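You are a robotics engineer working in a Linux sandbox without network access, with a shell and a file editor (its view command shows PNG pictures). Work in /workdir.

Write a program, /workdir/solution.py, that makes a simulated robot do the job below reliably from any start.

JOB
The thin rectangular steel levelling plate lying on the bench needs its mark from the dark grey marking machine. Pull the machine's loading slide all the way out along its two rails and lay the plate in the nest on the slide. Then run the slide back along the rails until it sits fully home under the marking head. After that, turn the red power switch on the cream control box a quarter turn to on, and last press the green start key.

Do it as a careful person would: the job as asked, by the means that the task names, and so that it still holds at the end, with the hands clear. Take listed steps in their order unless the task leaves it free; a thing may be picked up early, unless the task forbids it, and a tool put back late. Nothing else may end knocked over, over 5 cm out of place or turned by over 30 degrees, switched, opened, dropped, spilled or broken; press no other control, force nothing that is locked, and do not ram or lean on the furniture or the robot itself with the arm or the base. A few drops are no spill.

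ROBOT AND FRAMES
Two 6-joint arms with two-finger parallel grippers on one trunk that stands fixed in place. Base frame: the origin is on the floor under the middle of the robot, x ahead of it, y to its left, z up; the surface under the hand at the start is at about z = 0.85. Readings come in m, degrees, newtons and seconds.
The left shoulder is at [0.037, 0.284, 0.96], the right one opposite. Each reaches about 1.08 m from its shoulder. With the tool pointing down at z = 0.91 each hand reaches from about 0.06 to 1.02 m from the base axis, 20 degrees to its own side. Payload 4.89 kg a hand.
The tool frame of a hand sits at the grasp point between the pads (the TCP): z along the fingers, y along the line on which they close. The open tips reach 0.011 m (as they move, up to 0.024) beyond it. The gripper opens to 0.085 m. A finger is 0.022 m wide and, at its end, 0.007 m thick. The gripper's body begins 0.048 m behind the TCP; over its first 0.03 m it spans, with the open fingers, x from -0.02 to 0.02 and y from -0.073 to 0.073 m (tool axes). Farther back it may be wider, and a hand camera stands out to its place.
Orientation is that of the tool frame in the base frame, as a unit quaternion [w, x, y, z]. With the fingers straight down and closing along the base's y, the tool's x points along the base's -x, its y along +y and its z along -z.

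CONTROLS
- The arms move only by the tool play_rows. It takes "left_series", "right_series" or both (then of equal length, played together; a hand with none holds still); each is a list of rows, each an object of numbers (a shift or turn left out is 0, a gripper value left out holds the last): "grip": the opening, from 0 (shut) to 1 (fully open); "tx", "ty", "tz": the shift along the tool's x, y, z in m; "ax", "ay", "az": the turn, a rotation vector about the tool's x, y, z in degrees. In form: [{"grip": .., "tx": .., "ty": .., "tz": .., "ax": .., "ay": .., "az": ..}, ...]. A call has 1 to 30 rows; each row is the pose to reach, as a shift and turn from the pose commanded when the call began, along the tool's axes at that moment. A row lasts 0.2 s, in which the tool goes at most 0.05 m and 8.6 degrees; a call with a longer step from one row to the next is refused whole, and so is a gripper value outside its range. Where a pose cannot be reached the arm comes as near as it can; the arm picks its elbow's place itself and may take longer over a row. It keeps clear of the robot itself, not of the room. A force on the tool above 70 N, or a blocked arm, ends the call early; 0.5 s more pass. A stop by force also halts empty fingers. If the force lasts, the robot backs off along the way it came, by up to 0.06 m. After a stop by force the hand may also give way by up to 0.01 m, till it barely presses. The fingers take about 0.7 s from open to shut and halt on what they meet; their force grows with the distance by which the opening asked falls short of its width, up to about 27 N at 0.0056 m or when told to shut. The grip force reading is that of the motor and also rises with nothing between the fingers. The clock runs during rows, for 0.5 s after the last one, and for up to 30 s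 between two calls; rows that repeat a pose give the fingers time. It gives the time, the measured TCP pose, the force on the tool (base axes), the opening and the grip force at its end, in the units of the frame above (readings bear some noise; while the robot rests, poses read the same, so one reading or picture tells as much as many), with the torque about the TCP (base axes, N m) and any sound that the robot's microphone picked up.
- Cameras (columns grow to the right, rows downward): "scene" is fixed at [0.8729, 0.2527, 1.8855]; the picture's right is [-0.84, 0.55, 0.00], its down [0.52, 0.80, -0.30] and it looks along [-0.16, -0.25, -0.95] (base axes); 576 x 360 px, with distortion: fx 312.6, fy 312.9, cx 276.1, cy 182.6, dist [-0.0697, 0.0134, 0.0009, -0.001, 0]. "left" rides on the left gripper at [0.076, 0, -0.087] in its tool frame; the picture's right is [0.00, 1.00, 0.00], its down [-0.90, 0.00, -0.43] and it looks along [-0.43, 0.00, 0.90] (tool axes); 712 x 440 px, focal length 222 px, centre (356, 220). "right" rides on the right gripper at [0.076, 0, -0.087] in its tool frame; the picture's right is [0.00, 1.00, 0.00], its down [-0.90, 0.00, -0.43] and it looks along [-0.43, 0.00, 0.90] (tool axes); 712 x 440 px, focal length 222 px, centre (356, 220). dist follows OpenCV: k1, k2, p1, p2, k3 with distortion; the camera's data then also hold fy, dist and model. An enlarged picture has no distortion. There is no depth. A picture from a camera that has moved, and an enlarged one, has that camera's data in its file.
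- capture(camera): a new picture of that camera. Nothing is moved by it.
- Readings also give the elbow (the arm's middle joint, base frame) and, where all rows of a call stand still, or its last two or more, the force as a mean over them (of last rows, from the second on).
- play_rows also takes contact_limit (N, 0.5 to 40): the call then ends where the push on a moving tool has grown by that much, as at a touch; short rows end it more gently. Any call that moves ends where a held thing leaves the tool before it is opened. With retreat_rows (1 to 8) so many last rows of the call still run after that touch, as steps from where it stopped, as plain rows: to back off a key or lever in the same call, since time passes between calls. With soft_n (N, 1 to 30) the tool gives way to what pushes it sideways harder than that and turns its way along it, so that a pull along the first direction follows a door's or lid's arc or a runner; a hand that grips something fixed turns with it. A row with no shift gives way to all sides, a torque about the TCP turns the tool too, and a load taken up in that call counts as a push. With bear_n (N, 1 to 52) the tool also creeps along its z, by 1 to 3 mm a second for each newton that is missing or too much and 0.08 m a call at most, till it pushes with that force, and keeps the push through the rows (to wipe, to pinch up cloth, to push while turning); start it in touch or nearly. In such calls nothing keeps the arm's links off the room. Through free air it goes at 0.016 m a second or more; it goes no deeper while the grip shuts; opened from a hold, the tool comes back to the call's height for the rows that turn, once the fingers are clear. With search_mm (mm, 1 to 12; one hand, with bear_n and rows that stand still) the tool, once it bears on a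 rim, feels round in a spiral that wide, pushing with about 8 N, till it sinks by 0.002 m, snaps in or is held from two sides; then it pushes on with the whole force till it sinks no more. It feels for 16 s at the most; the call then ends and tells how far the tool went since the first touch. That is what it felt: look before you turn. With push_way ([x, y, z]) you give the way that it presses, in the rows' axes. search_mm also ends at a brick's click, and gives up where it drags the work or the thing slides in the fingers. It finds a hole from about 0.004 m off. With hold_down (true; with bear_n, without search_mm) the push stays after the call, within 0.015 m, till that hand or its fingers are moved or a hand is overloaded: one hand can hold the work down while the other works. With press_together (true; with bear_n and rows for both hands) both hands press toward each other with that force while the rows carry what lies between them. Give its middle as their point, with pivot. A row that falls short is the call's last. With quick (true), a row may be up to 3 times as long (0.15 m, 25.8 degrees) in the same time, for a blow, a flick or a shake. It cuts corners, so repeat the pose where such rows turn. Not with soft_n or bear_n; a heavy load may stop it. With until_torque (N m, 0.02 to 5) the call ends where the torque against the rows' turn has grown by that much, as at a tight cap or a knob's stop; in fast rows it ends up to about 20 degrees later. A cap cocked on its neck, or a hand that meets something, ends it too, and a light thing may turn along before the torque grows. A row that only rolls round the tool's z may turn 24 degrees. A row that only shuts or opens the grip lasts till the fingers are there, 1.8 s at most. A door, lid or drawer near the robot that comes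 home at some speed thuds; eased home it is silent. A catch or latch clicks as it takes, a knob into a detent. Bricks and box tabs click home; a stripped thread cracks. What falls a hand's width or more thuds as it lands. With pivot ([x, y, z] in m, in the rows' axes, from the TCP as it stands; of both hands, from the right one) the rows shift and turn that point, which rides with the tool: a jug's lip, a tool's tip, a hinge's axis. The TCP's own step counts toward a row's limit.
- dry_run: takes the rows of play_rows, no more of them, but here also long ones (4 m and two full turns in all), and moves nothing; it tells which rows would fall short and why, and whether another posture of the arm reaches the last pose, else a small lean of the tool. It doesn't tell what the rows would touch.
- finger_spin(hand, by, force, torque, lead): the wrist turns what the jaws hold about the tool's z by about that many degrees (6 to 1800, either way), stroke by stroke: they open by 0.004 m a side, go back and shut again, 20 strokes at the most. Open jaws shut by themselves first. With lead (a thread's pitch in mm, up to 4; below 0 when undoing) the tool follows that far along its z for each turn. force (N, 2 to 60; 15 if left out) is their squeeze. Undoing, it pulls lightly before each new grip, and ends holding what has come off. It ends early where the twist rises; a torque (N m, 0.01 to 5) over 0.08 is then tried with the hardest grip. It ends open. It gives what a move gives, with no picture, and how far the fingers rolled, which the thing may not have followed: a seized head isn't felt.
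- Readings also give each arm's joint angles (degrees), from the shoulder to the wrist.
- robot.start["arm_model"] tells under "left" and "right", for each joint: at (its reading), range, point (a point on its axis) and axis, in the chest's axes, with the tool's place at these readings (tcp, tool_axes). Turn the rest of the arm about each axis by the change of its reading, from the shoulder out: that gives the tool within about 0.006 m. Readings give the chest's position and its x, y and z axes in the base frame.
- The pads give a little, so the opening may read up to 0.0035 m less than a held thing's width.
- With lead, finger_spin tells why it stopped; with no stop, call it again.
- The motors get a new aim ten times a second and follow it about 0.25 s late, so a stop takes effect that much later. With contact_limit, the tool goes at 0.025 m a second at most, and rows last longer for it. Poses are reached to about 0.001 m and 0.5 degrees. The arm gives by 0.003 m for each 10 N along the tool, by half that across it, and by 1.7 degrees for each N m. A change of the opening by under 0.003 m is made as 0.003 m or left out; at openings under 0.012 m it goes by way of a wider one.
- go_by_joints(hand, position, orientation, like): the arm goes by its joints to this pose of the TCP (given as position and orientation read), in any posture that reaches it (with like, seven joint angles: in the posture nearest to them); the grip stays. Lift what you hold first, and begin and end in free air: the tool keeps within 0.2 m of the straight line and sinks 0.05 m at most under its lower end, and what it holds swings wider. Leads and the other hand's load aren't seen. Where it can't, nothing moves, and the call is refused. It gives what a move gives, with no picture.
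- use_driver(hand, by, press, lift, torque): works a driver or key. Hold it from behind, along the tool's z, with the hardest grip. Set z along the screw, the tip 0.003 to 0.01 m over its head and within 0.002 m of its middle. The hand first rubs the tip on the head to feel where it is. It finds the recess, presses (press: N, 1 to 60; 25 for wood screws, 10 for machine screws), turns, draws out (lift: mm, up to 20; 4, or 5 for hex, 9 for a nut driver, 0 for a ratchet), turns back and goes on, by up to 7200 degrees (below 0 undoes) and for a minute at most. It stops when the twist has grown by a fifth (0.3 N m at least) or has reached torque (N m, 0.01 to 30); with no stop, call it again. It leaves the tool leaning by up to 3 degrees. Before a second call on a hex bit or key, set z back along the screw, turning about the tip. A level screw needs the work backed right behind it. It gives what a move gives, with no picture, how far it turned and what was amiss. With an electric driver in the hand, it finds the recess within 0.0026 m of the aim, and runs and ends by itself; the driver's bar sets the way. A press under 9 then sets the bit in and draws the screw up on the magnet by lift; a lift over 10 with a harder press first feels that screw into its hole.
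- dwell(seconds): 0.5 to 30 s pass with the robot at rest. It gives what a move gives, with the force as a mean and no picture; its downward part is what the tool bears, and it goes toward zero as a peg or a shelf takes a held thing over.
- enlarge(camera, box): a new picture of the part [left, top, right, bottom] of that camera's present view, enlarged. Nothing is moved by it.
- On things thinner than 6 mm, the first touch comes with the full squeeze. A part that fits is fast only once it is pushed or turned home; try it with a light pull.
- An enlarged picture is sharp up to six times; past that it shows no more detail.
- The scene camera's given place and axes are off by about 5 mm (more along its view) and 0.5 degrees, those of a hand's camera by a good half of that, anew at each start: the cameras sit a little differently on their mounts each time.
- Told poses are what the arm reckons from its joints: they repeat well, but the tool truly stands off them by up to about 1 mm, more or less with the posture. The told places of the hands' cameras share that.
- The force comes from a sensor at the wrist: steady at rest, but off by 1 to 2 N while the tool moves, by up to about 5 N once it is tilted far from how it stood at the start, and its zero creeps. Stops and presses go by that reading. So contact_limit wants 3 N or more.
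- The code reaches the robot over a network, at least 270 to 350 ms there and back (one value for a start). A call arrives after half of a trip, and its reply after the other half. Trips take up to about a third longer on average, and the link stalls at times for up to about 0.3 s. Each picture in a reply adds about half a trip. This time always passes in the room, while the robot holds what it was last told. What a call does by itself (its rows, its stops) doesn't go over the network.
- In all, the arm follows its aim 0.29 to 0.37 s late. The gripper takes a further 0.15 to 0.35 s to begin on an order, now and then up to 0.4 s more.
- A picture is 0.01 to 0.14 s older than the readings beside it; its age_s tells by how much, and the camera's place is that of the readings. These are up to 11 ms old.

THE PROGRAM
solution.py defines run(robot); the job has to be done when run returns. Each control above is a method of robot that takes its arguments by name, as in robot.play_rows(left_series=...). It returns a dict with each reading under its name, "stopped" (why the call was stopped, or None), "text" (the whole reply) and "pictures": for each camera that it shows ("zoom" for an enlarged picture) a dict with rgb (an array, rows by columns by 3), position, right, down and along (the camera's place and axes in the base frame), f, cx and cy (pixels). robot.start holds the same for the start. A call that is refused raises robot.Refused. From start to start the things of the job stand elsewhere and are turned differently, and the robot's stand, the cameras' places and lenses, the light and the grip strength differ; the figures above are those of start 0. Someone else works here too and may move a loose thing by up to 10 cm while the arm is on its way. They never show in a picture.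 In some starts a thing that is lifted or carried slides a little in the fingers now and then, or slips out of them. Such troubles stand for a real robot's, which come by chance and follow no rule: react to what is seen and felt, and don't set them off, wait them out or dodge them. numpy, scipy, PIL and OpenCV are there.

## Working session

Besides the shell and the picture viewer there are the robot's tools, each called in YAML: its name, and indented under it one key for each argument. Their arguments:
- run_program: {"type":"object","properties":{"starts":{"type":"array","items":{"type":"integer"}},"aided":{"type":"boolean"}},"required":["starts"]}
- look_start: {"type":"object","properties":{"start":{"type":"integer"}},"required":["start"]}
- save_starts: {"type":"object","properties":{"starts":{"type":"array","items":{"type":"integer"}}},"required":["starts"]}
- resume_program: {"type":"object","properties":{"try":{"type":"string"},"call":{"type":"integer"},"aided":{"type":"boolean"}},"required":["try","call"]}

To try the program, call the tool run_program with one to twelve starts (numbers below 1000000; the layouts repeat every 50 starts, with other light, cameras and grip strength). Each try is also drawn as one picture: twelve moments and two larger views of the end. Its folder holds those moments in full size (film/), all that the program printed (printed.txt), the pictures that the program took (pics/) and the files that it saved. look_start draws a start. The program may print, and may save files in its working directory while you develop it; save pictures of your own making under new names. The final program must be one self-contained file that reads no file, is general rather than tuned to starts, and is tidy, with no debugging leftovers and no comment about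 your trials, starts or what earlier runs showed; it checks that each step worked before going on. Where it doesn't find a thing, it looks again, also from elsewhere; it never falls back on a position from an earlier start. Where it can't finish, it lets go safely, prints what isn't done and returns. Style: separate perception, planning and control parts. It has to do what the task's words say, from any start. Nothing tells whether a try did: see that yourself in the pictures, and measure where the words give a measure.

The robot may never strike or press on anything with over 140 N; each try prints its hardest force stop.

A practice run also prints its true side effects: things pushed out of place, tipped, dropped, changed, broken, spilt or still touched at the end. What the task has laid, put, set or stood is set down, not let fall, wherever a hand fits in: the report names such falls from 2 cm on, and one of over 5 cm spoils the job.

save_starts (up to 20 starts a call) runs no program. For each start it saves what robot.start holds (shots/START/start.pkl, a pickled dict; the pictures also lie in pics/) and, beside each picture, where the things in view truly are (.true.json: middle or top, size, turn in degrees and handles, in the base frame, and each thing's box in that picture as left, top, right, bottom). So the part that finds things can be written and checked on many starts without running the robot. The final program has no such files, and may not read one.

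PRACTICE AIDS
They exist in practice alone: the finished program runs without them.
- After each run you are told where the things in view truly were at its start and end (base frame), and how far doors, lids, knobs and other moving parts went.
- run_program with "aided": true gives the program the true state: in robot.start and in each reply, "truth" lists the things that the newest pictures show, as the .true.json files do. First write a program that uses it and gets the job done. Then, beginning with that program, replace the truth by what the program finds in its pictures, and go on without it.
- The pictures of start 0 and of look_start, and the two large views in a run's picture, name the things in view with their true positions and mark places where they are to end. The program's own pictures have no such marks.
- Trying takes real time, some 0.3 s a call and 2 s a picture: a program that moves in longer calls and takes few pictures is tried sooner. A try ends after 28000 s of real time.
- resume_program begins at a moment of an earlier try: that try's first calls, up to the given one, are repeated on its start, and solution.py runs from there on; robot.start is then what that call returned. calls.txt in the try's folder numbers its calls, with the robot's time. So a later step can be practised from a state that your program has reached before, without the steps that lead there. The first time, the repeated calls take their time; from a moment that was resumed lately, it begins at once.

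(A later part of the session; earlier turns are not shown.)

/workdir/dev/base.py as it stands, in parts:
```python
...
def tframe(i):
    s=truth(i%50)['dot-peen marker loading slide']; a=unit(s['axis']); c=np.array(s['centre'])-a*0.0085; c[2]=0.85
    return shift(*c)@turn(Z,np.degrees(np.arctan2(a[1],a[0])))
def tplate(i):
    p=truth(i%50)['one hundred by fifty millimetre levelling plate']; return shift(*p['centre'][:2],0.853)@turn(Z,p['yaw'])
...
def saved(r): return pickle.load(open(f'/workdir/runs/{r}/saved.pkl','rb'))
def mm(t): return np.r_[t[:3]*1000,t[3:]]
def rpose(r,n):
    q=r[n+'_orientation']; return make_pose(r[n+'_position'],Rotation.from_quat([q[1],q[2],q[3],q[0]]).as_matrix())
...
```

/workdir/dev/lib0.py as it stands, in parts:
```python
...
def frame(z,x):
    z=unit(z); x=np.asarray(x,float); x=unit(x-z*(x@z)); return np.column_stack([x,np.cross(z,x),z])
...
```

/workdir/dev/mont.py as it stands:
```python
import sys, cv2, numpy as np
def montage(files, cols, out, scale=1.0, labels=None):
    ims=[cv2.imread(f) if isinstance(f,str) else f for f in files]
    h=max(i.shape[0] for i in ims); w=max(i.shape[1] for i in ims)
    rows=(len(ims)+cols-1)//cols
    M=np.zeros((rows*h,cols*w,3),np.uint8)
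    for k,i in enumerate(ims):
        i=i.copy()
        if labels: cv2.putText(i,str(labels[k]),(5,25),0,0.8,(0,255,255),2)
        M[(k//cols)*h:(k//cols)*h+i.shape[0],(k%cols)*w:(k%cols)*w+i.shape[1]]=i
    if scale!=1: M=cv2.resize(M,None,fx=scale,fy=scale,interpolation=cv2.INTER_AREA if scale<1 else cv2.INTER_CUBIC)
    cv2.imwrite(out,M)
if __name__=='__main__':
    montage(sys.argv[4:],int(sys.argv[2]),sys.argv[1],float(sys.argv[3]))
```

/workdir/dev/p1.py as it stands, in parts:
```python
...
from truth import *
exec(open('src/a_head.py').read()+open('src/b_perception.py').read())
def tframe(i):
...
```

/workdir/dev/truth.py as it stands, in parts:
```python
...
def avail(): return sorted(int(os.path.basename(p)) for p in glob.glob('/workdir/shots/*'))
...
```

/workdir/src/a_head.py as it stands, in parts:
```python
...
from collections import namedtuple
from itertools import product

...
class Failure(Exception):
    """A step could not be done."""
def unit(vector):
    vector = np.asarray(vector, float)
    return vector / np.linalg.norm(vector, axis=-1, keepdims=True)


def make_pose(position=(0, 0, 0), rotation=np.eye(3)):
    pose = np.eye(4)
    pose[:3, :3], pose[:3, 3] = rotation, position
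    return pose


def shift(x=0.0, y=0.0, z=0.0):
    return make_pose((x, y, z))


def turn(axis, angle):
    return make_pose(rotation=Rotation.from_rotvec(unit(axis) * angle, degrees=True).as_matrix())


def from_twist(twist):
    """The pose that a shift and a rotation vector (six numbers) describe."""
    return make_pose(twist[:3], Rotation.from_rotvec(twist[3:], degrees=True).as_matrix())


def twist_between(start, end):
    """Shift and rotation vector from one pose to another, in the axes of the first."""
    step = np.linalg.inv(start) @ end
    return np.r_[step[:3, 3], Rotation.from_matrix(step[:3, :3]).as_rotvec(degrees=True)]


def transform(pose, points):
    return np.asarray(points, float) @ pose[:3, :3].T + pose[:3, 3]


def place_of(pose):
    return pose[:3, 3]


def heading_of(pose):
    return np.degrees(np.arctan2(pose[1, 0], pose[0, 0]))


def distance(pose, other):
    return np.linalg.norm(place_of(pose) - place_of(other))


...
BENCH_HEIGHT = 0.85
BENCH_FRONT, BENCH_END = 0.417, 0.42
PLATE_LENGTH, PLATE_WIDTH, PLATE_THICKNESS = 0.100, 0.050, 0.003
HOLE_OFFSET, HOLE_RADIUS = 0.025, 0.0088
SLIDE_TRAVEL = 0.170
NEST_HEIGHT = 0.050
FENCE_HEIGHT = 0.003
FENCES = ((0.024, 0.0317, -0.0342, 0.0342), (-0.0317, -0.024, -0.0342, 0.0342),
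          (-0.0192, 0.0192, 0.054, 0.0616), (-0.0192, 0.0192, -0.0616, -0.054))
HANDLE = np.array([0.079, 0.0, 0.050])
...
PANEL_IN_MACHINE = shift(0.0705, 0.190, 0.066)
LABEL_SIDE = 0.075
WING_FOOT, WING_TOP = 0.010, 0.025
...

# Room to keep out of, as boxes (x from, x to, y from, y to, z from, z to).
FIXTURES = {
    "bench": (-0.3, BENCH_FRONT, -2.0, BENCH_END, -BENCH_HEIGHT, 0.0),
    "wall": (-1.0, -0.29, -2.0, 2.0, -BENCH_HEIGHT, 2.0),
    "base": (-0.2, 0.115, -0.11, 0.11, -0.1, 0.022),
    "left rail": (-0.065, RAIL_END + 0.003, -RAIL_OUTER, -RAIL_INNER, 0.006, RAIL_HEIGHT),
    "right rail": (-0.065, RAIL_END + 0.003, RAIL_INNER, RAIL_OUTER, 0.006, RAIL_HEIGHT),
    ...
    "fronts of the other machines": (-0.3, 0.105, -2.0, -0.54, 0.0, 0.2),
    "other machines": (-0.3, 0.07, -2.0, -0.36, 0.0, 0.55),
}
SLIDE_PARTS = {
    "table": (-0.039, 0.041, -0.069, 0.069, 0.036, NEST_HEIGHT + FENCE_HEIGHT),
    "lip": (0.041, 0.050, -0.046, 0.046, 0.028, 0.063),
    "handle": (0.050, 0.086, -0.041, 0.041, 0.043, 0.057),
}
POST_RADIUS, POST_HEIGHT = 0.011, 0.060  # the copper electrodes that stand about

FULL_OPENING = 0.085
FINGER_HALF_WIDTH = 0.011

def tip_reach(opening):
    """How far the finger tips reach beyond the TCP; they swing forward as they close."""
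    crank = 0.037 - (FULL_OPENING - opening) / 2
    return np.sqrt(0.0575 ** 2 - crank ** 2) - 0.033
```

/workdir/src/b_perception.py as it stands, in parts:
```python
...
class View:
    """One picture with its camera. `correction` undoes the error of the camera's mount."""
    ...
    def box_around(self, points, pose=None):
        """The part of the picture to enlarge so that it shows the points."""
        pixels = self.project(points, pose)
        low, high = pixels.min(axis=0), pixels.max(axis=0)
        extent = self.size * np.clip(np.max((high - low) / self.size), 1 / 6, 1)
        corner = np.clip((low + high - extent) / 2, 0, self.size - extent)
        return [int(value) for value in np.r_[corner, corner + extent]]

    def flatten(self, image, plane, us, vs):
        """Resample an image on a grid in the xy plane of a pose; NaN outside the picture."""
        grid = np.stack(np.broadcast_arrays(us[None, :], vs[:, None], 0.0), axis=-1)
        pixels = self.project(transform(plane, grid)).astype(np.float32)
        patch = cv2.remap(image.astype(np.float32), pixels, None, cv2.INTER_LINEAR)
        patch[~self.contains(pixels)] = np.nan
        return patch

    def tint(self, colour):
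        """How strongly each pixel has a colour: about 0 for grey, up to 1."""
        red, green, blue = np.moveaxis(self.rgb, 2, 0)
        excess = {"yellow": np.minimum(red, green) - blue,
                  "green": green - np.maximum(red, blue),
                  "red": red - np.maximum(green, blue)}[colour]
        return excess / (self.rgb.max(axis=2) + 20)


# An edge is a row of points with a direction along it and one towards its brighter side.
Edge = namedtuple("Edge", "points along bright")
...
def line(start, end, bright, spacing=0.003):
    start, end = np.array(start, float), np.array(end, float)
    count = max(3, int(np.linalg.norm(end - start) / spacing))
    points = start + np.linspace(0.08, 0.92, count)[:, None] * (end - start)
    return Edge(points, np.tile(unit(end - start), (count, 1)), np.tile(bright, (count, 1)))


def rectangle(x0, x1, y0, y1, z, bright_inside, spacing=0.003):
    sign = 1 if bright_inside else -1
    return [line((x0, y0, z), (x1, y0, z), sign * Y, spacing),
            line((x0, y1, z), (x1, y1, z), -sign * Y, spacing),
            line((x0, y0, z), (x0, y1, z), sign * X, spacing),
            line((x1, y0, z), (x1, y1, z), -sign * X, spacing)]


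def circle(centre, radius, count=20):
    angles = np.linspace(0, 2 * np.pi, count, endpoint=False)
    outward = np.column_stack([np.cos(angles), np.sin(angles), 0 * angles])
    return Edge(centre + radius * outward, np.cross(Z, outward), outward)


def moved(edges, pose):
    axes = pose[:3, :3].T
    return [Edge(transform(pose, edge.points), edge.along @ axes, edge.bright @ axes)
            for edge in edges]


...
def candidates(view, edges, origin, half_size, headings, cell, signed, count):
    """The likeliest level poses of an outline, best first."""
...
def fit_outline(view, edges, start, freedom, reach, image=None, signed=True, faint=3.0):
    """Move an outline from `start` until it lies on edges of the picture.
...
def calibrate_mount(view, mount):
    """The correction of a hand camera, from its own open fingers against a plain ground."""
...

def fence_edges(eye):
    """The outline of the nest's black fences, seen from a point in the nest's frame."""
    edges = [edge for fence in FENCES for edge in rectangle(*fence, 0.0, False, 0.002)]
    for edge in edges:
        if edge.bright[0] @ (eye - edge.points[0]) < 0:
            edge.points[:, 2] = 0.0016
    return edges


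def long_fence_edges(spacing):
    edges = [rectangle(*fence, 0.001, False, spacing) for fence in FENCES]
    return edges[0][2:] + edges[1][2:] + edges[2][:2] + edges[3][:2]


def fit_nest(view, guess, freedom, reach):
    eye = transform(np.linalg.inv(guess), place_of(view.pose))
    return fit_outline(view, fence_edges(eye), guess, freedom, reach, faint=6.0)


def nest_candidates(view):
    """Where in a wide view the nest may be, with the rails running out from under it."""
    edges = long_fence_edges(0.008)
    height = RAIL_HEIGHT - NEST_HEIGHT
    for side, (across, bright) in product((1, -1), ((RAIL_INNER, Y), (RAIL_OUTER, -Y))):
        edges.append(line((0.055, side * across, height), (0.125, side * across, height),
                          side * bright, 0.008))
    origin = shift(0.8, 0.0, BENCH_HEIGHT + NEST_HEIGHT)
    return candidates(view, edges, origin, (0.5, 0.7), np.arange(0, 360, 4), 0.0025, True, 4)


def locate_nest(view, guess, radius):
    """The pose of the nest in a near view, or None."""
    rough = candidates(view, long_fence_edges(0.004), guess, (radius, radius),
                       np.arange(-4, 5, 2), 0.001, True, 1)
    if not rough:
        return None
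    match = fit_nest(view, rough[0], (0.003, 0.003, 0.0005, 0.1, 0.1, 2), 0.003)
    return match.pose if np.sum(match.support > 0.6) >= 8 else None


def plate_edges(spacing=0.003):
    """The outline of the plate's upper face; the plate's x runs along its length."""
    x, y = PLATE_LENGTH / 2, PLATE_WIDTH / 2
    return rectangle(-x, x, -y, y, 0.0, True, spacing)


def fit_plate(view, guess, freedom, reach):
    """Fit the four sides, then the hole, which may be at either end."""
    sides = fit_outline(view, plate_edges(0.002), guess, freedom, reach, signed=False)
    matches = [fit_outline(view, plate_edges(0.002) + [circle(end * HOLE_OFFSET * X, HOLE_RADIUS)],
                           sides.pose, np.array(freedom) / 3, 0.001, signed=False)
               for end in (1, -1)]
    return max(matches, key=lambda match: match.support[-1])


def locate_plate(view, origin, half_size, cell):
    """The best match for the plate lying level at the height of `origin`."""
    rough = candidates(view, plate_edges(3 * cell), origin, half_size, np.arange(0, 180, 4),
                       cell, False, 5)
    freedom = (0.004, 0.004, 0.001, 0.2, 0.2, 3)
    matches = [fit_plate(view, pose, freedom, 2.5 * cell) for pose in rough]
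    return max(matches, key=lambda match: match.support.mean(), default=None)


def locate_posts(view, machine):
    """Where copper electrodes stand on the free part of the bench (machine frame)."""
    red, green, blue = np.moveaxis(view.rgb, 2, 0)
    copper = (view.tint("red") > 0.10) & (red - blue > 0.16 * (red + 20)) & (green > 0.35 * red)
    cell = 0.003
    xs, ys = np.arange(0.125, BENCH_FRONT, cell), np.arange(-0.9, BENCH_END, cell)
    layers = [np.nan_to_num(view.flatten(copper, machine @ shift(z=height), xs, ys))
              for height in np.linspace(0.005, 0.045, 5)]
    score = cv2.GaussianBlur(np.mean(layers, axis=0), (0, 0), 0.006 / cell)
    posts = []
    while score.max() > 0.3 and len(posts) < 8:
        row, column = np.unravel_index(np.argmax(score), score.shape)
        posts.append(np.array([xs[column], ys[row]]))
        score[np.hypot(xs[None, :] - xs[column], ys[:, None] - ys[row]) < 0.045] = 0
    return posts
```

View /workdir/dev/m1.png

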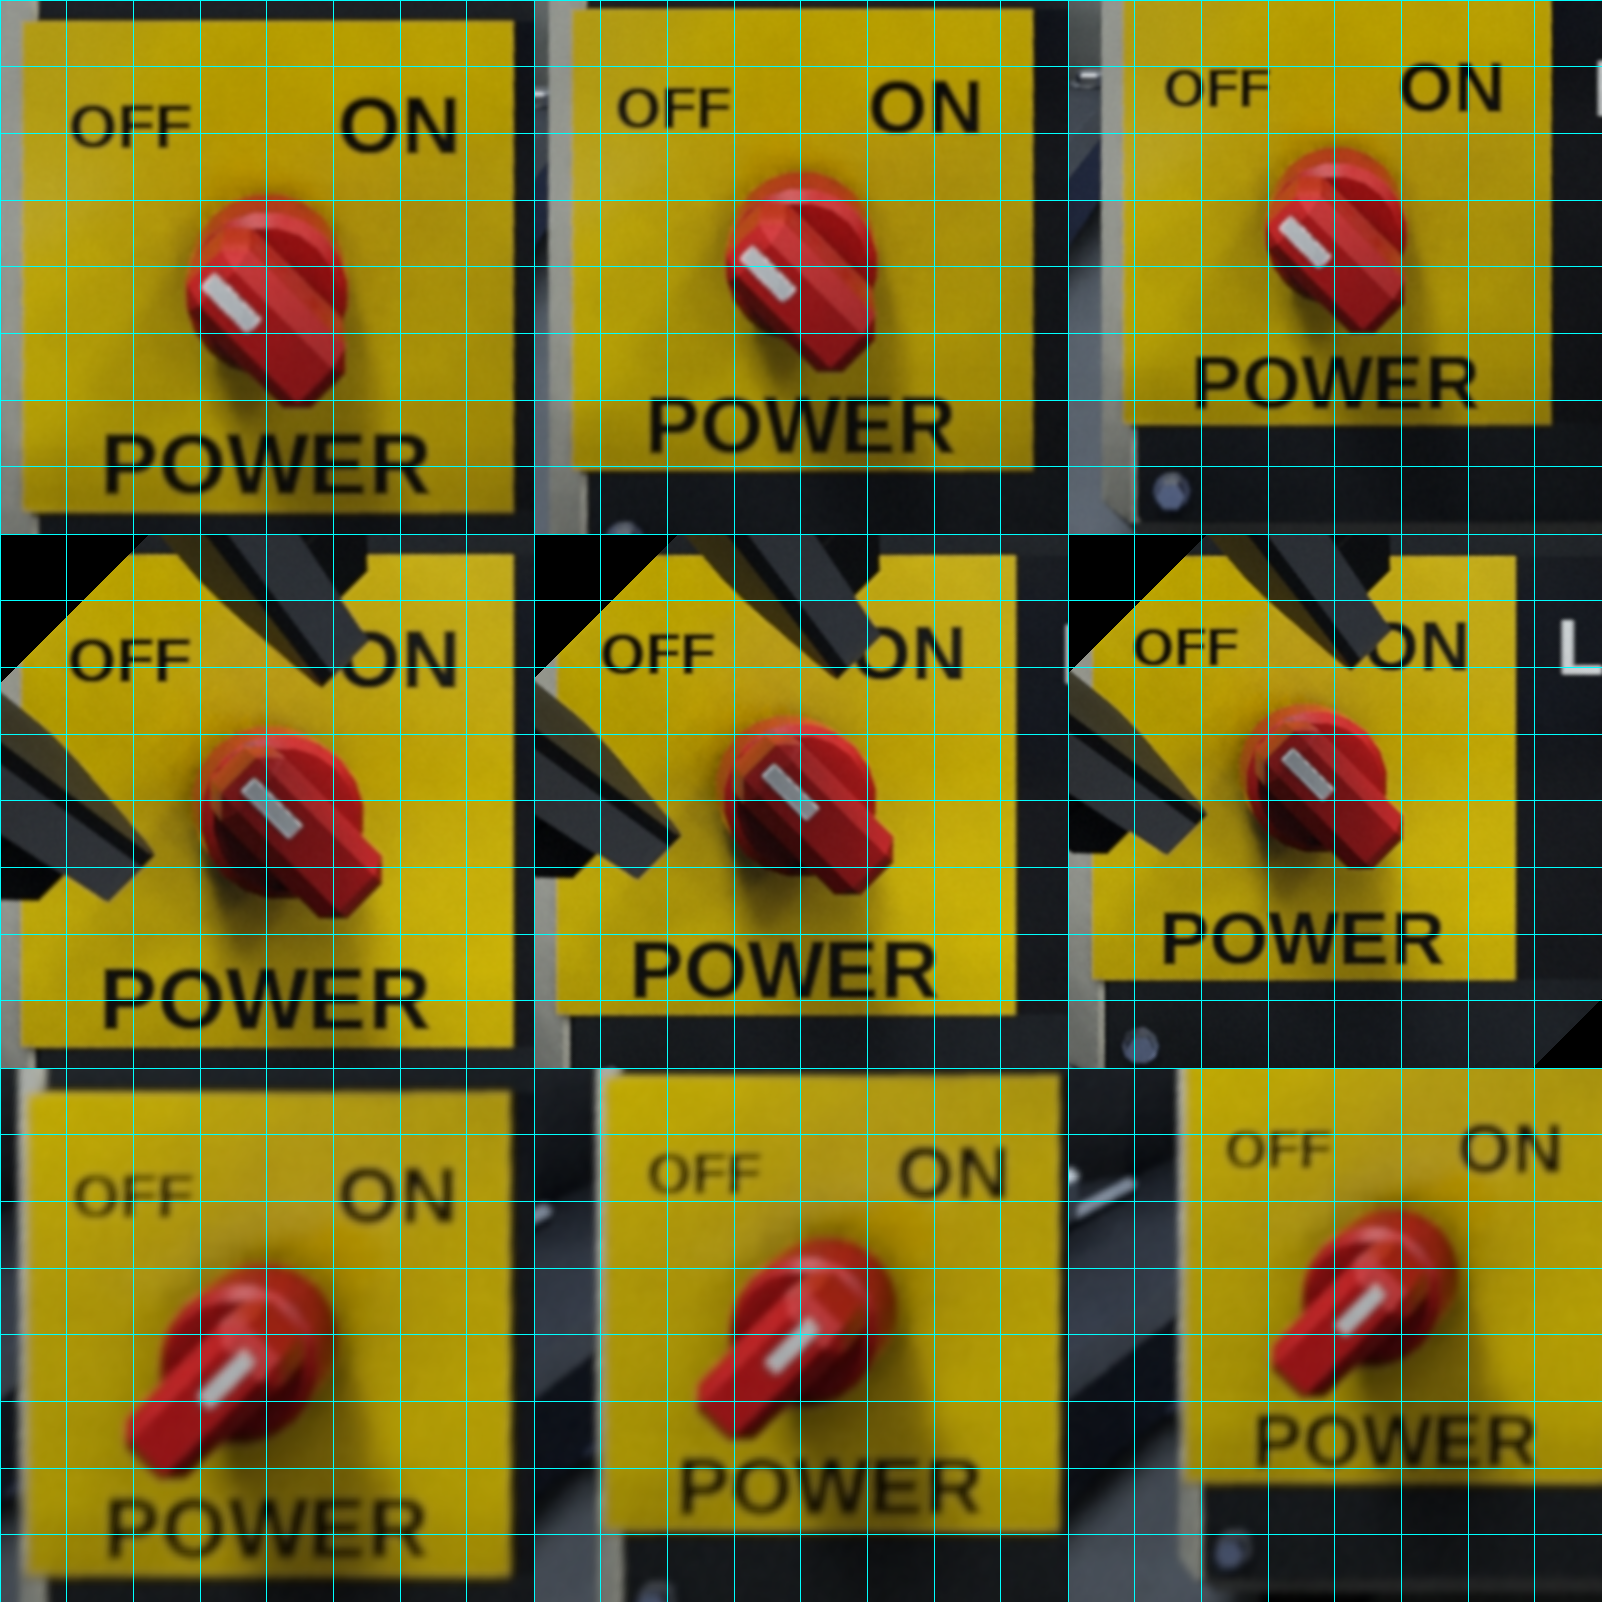

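View /workdir/dev/m2.png

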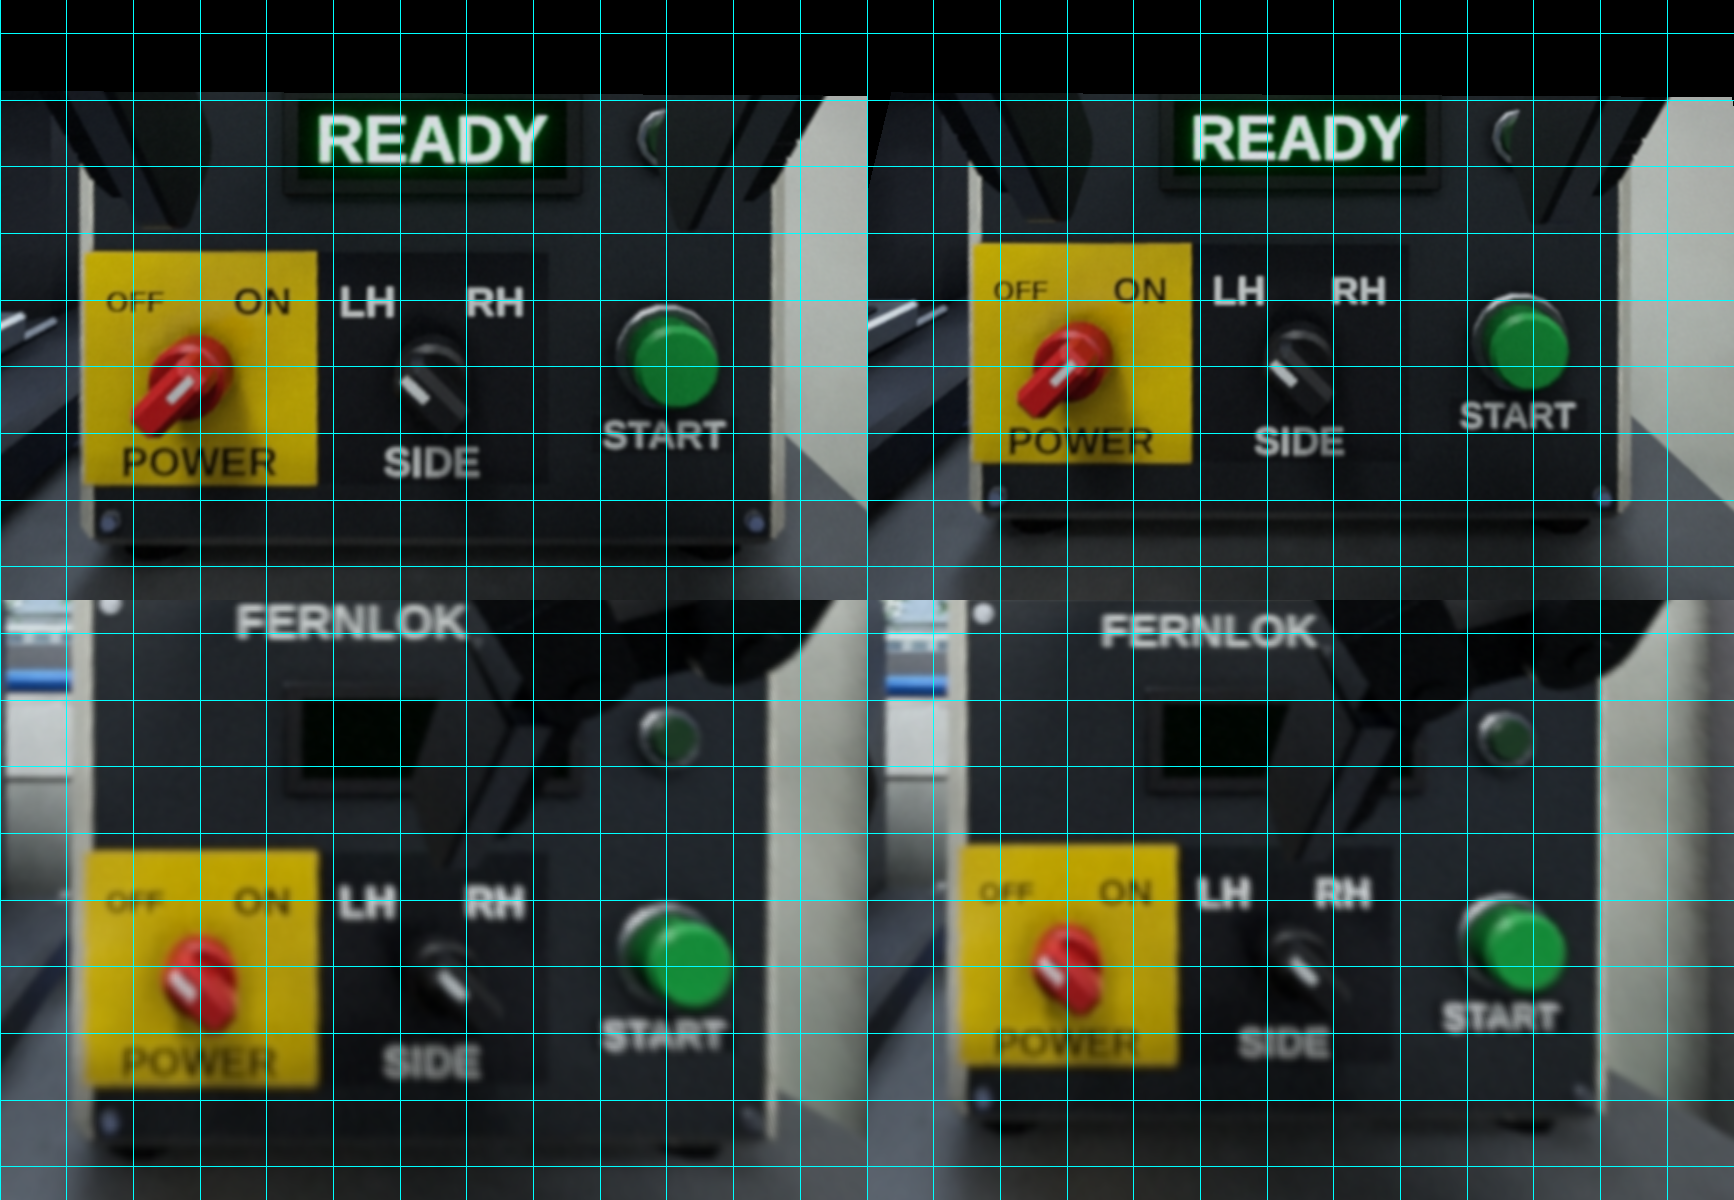

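```bash
cd /workdir && sed -i 's/^LABEL_SIDE = 0.075/LABEL_SIDE = 0.070/' src/a_head.py && cat > dev/p3.py <<'E'
from base import *
x=np.load('dev/cal17.npy')
corr=from_twist(np.r_[x[15:18],np.degrees(x[18:])])
M=shift(x[0],x[1],0.85)@turn(Z,np.degrees(x[2]))@shift(-0.17)
P=M@PANEL_IN_MACHINE
FACE=make_pose(rotation=np.column_stack([Y,Z,X]))
S={**saved('004_start17'),**saved('006_start17')}
ims=[]
for k in ['k0z','k1z','k4z','v3z','v4z','v5z','k0','k4','e3']:
    v=View(S[k],corr); h=LABEL_SIDE/2
    E=rectangle(-h,h,-h,h,0,True,0.002)
    m=fit_outline(v,E,P@FACE,(0.003,0.003,0.003,0.1,0.3,0.1),0.006,image=v.tint('yellow')*255,faint=20)
    print(k,mm(twist_between(P@FACE,m.pose)),m.support)
    if k in('k0z','k1z','k4z','v4z'):
      for d in (0.022,0.025,0.028):
        us=np.arange(-0.02,0.02,0.0001); im=v.flatten(v.rgb,m.pose@shift(z=d)@turn(Z,-45 if k=='k4z' else 45),us,-us)
        im=np.ascontiguousarray(np.nan_to_num(im)[...,::-1]).astype(np.uint8)
        for t in np.arange(-0.02,0.02,0.005):
            q=int(round((t+0.02)/0.0001)); cv2.line(im,(q,0),(q,999),(255,255,0),1); cv2.line(im,(0,q),(999,q),(255,255,0),1)
        ims.append(im)
    if k in ('k4z','k0','k4','v3z','v5z'):
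      for d in (0.010,0.012,0.014):
        mk=fit_outline(v,[circle(np.zeros(3),0.0115)],m.pose@shift(0.14,0.004,d),(0.003,0.003,0.00001,0.01,0.01,0.01),0.003,image=-v.tint('green')*255,faint=20)
        print('   key',d,mm(twist_between(m.pose,mk.pose))[:3],mk.support)
montage(ims,3,'dev/m1.png')
E
python3 dev/p3.py
```

```text
k0z [ 0.15  0.06  0.57 -0.   -0.    0.  ] [0.23 1.   1.   1.  ]
k1z [ 0.46 -0.15  1.32 -0.    0.01  0.  ] [1.   0.43 0.4  1.  ]
k4z [ 1.18  0.81  1.63 -0.    0.02  0.  ] [0. 1. 1. 1.]
   key 0.01 [138.42   3.33  10.  ] [0.55]
   key 0.012 [137.57   4.06  12.  ] [0.55]
   key 0.014 [136.74   4.84  14.  ] [0.6]
v3z [ 0.68  0.81  2.76 -0.   -0.01  0.01] [0. 1. 1. 1.]
   key 0.01 [139.78   4.09  10.  ] [0.]
   key 0.012 [139.95   3.83  12.  ] [0.]
   key 0.014 [139.74   3.82  14.  ] [0.]
v4z [ 0.08 -1.48  0.57 -0.    0.04  0.03] [1.   0.   0.97 0.97]
v5z [ 0.6   0.7   2.01 -0.   -0.    0.01] [0. 1. 1. 1.]
   key 0.01 [140.   4.  10.] [0.]
   key 0.012 [140.   4.  12.] [0.]
   key 0.014 [140.   4.  14.] [0.]
k0 [ 1.25  2.06  3.29 -0.   -0.    0.  ] [0. 1. 1. 1.]
   key 0.01 [137.86   2.67  10.  ] [0.2]
   key 0.012 [139.71   3.62  12.  ] [0.05]
   key 0.014 [139.82   4.52  14.  ] [0.1]
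k4 [ 2.56  2.45  3.16 -0.    0.06  0.  ] [0.06 1.   0.97 1.  ]
   key 0.01 [137.93   2.87  10.  ] [0.2]
   key 0.012 [137.54   2.99  12.  ] [0.2]
   key 0.014 [139.71   3.74  14.  ] [0.15]
e3 [ 1.18  2.93  2.49 -0.   -0.03  0.  ] [0.  1.  0.4 1. ]
```

View /workdir/dev/m1.png

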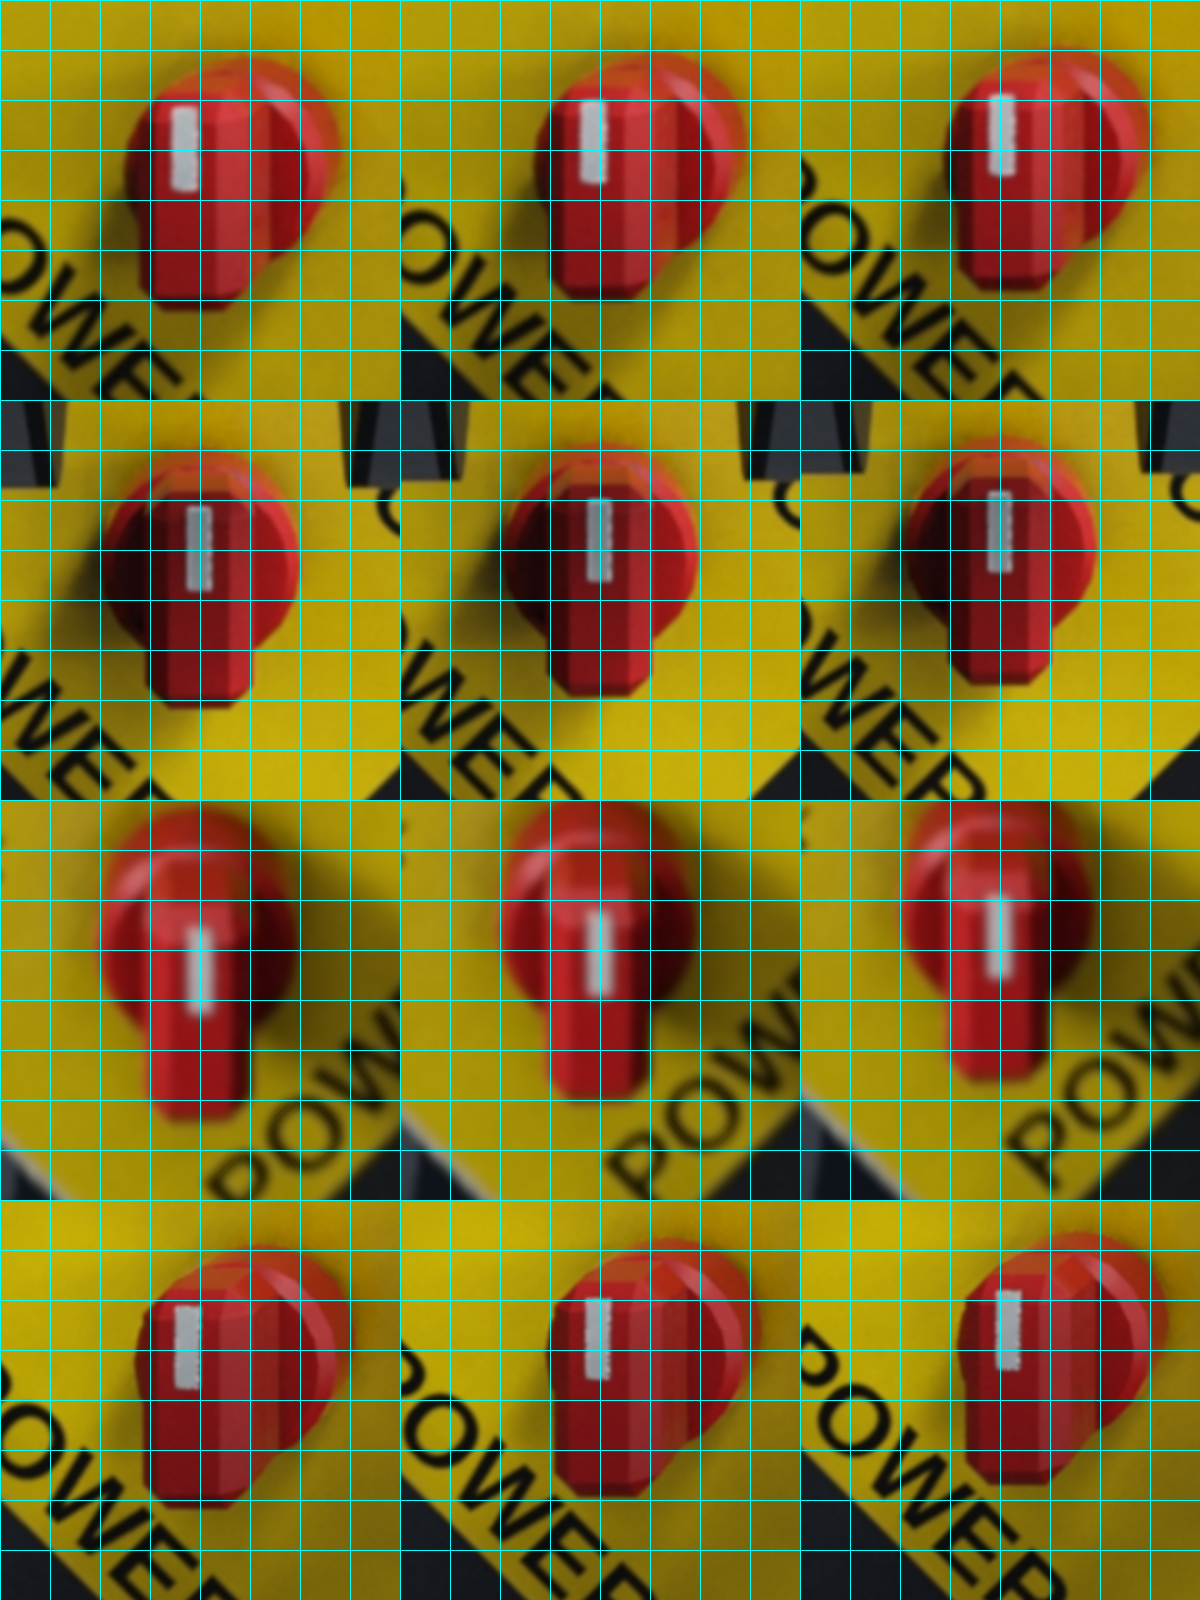

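```bash
cd /workdir && python3 - <<'E'
import re
s=open('src/b_perception.py').read()
old=s[s.index('    def tint(self, colour):'):s.index('# An edge is a row')]
new='''    def tint(self, colour):
        """How much of a colour each pixel has, in grey levels."""
        red, green, blue = np.moveaxis(self.rgb, 2, 0)
        return {"yellow": np.minimum(red, green) - blue,
                "green": green - np.maximum(red, blue),
                "red": red - np.maximum(green, blue)}[colour]


'''
s=s.replace(old,new)
s=s.replace('''copper = (view.tint("red") > 0.10) & (red - blue''','''copper = (red - green > 0.10 * (red + 20)) & (red - blue''')
open('src/b_perception.py','w').write(s)
E
sed -i "s/tint('yellow')\*255/tint('yellow')/; s/tint('green')\*255/tint('green')/; s/faint=20/faint=10/g" dev/p3.py; python3 dev/p3.py
```

```text
k0z [-0.1  -0.6  -0.54 -0.02 -0.   -0.  ] [1. 1. 1. 1.]
k1z [ 0.69 -0.37 -0.46 -0.    0.05  0.  ] [1.  0.4 0.4 1. ]
k4z [-0.03 -0.5  -0.37 -0.01 -0.1  -0.  ] [1. 1. 1. 1.]
   key 0.01 [139.71   4.46  10.  ] [0.7]
   key 0.012 [138.9   5.3  12. ] [0.75]
   key 0.014 [138.05   6.08  14.  ] [0.85]
v3z [ 0.16 -1.19  0.78 -0.03 -0.03  0.  ] [1. 1. 1. 1.]
   key 0.01 [139.83   3.98  10.  ] [0.]
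   key 0.012 [139.98   4.08  12.  ] [0.]
   key 0.014 [139.88   3.99  14.  ] [0.]
v4z [-0.08 -1.52 -0.22  0.    0.02  0.02] [1.   0.   0.97 0.97]
v5z [ 0.28 -1.27  0.05 -0.03  0.02  0.01] [1. 1. 1. 1.]
   key 0.01 [140.   4.  10.] [0.]
   key 0.012 [140.   4.  12.] [0.]
   key 0.014 [140.   4.  14.] [0.]
k0 [ 0.33 -0.16  0.32 -0.01 -0.    0.  ] [1. 1. 1. 1.]
   key 0.01 [139.09   4.11  10.  ] [0.65]
   key 0.012 [137.58   4.79  12.  ] [0.65]
   key 0.014 [136.34   5.39  14.  ] [0.5]
k4 [ 0.49 -0.17  0.47 -0.01 -0.04  0.  ] [1. 1. 1. 1.]
   key 0.01 [139.04   4.24  10.  ] [0.65]
   key 0.012 [138.4    4.97  12.  ] [0.65]
   key 0.014 [137.85   5.64  14.  ] [0.55]
e3 [ 0.07 -0.53  0.54 -0.    0.03  0.  ] [1. 1. 1. 1.]
```

```bash
cd /workdir && python3 - <<'E'
s=open('src/a_head.py').read()
s=s.replace("from itertools import product","from itertools import pairwise, product")
s=s.replace('''def distance(pose, other):''','''def levelled(pose, height):
    """The pose laid flat at a height, with its place and heading kept."""
    return shift(*place_of(pose)[:2], height) @ turn(Z, heading_of(pose))


def distance(pose, other):''')
old=s[s.index('LABEL_SIDE = '):s.index('# Room to keep')]
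s=s.replace(old,'''PANEL_FRONT = make_pose(rotation=np.column_stack([Y, Z, X]))
LABEL_SIDE = 0.070
WING_FOOT, WING_TOP = 0.010, 0.0265
SWITCH_OFF, SWITCH_ON = -45.0, 45.0
KEY_FACE = np.array([0.012, 0.140, 0.004])
KEY_RADIUS, KEY_TRAVEL = 0.012, 0.005
DISPLAY = (0.035, 0.105, 0.059, 0.077)

''')
s=s.replace('''    "other machines": (-0.3, 0.07, -2.0, -0.36, 0.0, 0.55),
''','''    "other machines": (-0.3, 0.07, -2.0, -0.36, 0.0, 0.55),
    "stock for the other machines": (0.0, BENCH_FRONT, -2.0, -0.66, 0.0, 0.08),
''')
s=s.replace('''FULL_OPENING = 0.085
''','''FULL_OPENING = 0.085
''')
open('src/a_head.py','w').write(s)

s=open('src/b_perception.py').read()
old=s[s.index('def fence_edges(eye):'):s.index('def long_fence_edges')]
s=s.replace(old,'''def fence_edges(eye):
    """The outline of the nest's black fences, seen from a point in the nest's frame.

    The sides that face the nest are left out, as the plate may cover them.
    """
    edges = [edge for fence in FENCES for edge in rectangle(*fence, 0.0, False, 0.002)
             if edge.bright[0] @ edge.points[0] > 0]
    for edge in edges:
        if edge.bright[0] @ (eye - edge.points[0]) < 0:
            edge.points[:, 2] = FENCE_HEIGHT / 2
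    return edges


''')
old=s[s.index('def fit_nest(view'):s.index('def nest_candidates')]
s=s.replace(old,'''def fit_nest(view, guess, reach=0.003):
    """The exact pose of the nest near a guess, or None."""
    eye = transform(np.linalg.inv(guess), place_of(view.pose))
    match = fit_outline(view, fence_edges(eye), guess, (0.003, 0.003, 0.003, 0.1, 0.1, 2),
                        reach, faint=6.0)
    return match.pose if np.sum(match.support > 0.4) >= 6 else None


''')
old=s[s.index('def locate_nest(view'):s.index('def plate_edges')]
s=s.replace(old,'''def locate_nest(view, guess, half_size):
    """The pose of the nest in a window around a guess, or None."""
    rough = candidates(view, long_fence_edges(0.004), guess, half_size, np.arange(-4, 5, 2),
                       0.001, True, 3)
    fits = (fit_nest(view, pose) for pose in rough)
    return next((pose for pose in fits if pose is not None), None)


''')
old=s[s.index('def fit_plate(view'):s.index('def locate_posts')]
s=s.replace(old,'''def fit_plate(view, guess, freedom, reach):
    """Fit the four sides, then the hole, which may be at either end."""
    sides = fit_outline(view, plate_edges(0.002), guess, freedom, reach, signed=False)
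    matches = [fit_outline(view, plate_edges(0.002) + [circle(end * HOLE_OFFSET * X, HOLE_RADIUS)],
                           sides.pose, np.array(freedom) / 3, 0.001, signed=False)
               for end in (1, -1)]
    return max(matches, key=lambda match: match.support[-1])


def best_plate(matches):
    """The pose of the best match, or None if too little of the plate was seen in it."""
    best = max(matches, key=lambda match: match.support.mean(), default=None)
    if best is None or best.support.mean() < 0.66:
        return None
    return best.pose if best.support[-1] > 0.45 or best.support[:4].min() > 0.85 else None


def locate_plate(view, origin, half_size, cell, tilt=0.2):
    """The plate's upper face in a level window around `origin`, or None."""
    rough = candidates(view, plate_edges(3 * cell), origin, half_size, np.arange(0, 180, 4),
                       cell, False, 5)
    freedom = (0.004, 0.004, 0.0015, tilt, tilt, 3)
    return best_plate(fit_plate(view, pose, freedom, 2.5 * cell) for pose in rough)


def locate_held_plate(view, guess):
    """The plate between the fingers, where it may have slid lengthwise or pitched; or None."""
    freedom = (0.005, 0.001, 0.001, 0.3, 4, 0.7)
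    return best_plate(fit_plate(view, guess @ shift(x=slid) @ turn(Y, pitch), freedom, 0.004)
                      for slid, pitch in product((0, 0.007, -0.007), (0, 10, -10)))


''')
s=s.rstrip()+'''


def locate_panel(view, guess):
    """The pose of the panel, from the yellow label around the switch; or None."""
    half = LABEL_SIDE / 2
    edges = moved(rectangle(-half, half, -half, half, 0.0, True, 0.002), PANEL_FRONT)
    yellow = view.tint("yellow")
    grid = np.arange(-0.06, 0.06, 0.001)
    patch = np.nan_to_num(view.flatten(yellow, guess @ PANEL_FRONT, grid, grid))
    rows, columns = np.nonzero(patch > max(0.4 * patch.max(), 15))
    if len(rows) < 1000:
        return None
    middle = [grid[np.percentile(index, (2, 98)).astype(int)].mean() for index in (columns, rows)]
    match = fit_outline(view, edges, guess @ shift(0, *middle), (0.005, 0.003, 0.003, 0.1, 0.1, 0.3),
                        0.004, image=yellow, faint=8.0)
    return match.pose if match.support.min() > 0.5 else None


def switch_angle(view, panel):
    """Where the white pointer on the red switch points, or None."""
    cell = 0.0002
    grid = np.arange(-0.013, 0.013, cell)
    plane = panel @ PANEL_FRONT @ shift(z=WING_TOP)
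    white = np.nan_to_num(view.flatten(view.rgb.min(axis=2), plane, grid, grid))
    count, labels = cv2.connectedComponents(np.uint8(white > (np.median(white) + white.max()) / 2))
    for label in range(1, count):
        rows, columns = np.nonzero(labels == label)
        points = np.column_stack([grid[columns], grid[rows]])
        if not 8e-6 < len(points) * cell ** 2 < 45e-6:
            continue
        middle = points.mean(axis=0)
        lengthwise = np.linalg.svd(points - middle, full_matrices=False)[2][0]
        outward = lengthwise @ middle
        if 0.004 < abs(outward) < 0.009 and abs(outward) > 0.9 * np.linalg.norm(middle):
            return np.degrees(np.arctan2(*lengthwise * np.sign(outward)))
    return None


def locate_key(view, panel):
    """The middle of the green key's face in the panel frame, or None."""
    cell = 0.0005
    grid = np.arange(-0.025, 0.025, cell)
    plane = panel @ shift(*KEY_FACE) @ PANEL_FRONT @ shift(z=-0.003)
    green = np.nan_to_num(view.flatten(view.tint("green"), plane, grid, grid))
    rows, columns = np.nonzero(green > max(0.5 * green.max(), 12))
    if not 0.5 < len(rows) * cell ** 2 / (np.pi * KEY_RADIUS ** 2) < 1.8:
        return None
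    return KEY_FACE + (0, grid[columns].mean(), grid[rows].mean())


def display_is_lit(view, panel):
    left, right, bottom, top = DISPLAY
    green = view.flatten(view.rgb[..., 1], panel @ PANEL_FRONT,
                         np.arange(left, right, 0.001), np.arange(bottom, top, 0.001))
    dark, light = np.percentile(np.nan_to_num(green), (20, 90))
    return light - dark > 70


'''
open('src/b_perception.py','w').write(s)
E
cat > src/c_planning.py <<'E'
# ======================================================================================
# Planning
# ======================================================================================

class Arm:
    """The kinematics of an arm with its elbow up. The right arm mirrors the left one."""

    SHOULDER = np.array([0.06, 0.42, 0.96])
    UPPER_ARM, FOREARM, WRIST_OFFSET, WRIST_LINK, TOOL = 0.425, 0.392, 0.127, 0.100, 0.2423
    LOWEST = np.array([-160, -85, 18, -55, 25, -168])
    HIGHEST = np.array([160, 100, 155, 260, 155, 168])

    def __init__(self, side):
        self.mirror = np.array([1, 1 if side == "left" else -1, 1])

    @staticmethod
    def plane(swing):
        """Directions outward and sideways of the plane in which the arm bends."""
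        return np.cos(swing) * X - np.sin(swing) * Y, np.sin(swing) * X + np.cos(swing) * Y

    @np.errstate(invalid="ignore")
    def solve(self, poses):
        """Six joint angles for each tool pose; NaN where it is out of reach."""
        def dot(a, b):
            return np.sum(a * b, axis=1, keepdims=True)

        x, z, tcp = (np.asarray(poses)[:, :3, i] * self.mirror for i in (0, 2, 3))
        ahead, left, up = np.hsplit(tcp - self.TOOL * z - self.SHOULDER, 3)
        radius = np.sqrt(ahead ** 2 + left ** 2 - self.WRIST_OFFSET ** 2)
        swing = -np.arctan2(left, ahead) - np.arctan2(self.WRIST_OFFSET, radius)
        outward, sideways = self.plane(swing)
        pitch = np.arctan2(-dot(z, Z), dot(z, outward))
        link = np.sin(pitch) * outward + np.cos(pitch) * Z
        radius, up = radius - self.WRIST_LINK * np.sin(pitch), up - self.WRIST_LINK * np.cos(pitch)
        a, b = self.UPPER_ARM, self.FOREARM
        elbow = np.arccos((radius ** 2 + up ** 2 - a * a - b * b) / (2 * a * b))
        shoulder = np.arctan2(radius, up) - np.arctan2(b * np.sin(elbow), a + b * np.cos(elbow))
        roll = np.arctan2(dot(x, np.cross(z, link)), -dot(x, link))
        return np.degrees(np.hstack([swing, shoulder, elbow, shoulder + elbow - pitch + np.pi / 2,
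                                     np.arccos(-dot(z, sideways)), roll]))

    def place(self, joints):
        """The tool poses at these joint angles, and the centres of spheres around the links."""
        def bearing(angle):
            return np.sin(angle) * outward + np.cos(angle) * Z

        swing, shoulder, elbow, bend, yaw, roll = np.hsplit(np.radians(joints), 6)
        outward, sideways = self.plane(swing)
        pitch = shoulder + elbow - bend + np.pi / 2
        upper, fore = self.UPPER_ARM * bearing(shoulder), self.FOREARM * bearing(shoulder + elbow)
        link, offset = bearing(pitch), -self.WRIST_OFFSET * sideways
        z = np.sin(yaw) * bearing(pitch + np.pi / 2) - np.cos(yaw) * sideways
        x = np.sin(roll) * np.cross(z, link) - np.cos(roll) * link
        wrist = self.SHOULDER + upper + fore + offset
        tcp = wrist + self.WRIST_LINK * link + self.TOOL * z

        poses = np.tile(np.eye(4), (len(joints), 1, 1))
        x, z, tcp = x * self.mirror, z * self.mirror, tcp * self.mirror
        poses[:, :3] = np.stack([x, np.cross(z, x), z, tcp], axis=2)
        centres = [self.SHOULDER + share * upper + offset for share in (0.6, 0.8, 1)]
        centres += [self.SHOULDER + upper + share * fore for share in np.linspace(0, 1, 6)]
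        centres += [wrist - offset / 2, wrist - 0.02 * link, wrist + 0.04 * link]
        return poses, np.stack(centres, axis=1) * self.mirror

    def within_limits(self, joints):
        return np.all((joints >= self.LOWEST) & (joints <= self.HIGHEST))


LINK_RADIUS = 0.062


def finger_spheres(opening):
    """Spheres (x, y, z, radius) around the fingers, in the tool frame."""
    half, tip = opening / 2, tip_reach(opening)
    sections = ((0.0035, 0.0035, 0.008), (0.005, 0.012, 0.006), (0.009, 0.025, 0.004),
                (0.013, 0.042, 0.002))
    return np.array([(x, side * (half + radius), tip - back, radius)
                     for radius, back, spread in sections
                     for side, x in product((1, -1), (-spread, 0, spread))])


def body_spheres(opening):
    """Spheres around the gripper's body, the camera and the wrist, in the tool frame."""
    knuckles = [(0, side * y, z, radius) for side in (1, -1) for y, z, radius in
                ((0.3 * opening + 0.028, -0.058, 0.023), (0.045, -0.085, 0.03))]
    shaft = [(0, 0, -back, 0.05) for back in (0.095, 0.13, 0.165, 0.2)]
    return np.array(knuckles + shaft + [(0, 0, -0.255, LINK_RADIUS), (0.084, 0, -0.104, 0.036)])


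def plate_spheres(pose):
    """Spheres along the rim of the plate, whose upper face has this pose."""
    radius = PLATE_THICKNESS / 2
    rim = np.concatenate([edge.points for edge in plate_edges(0.007)]) - radius * Z
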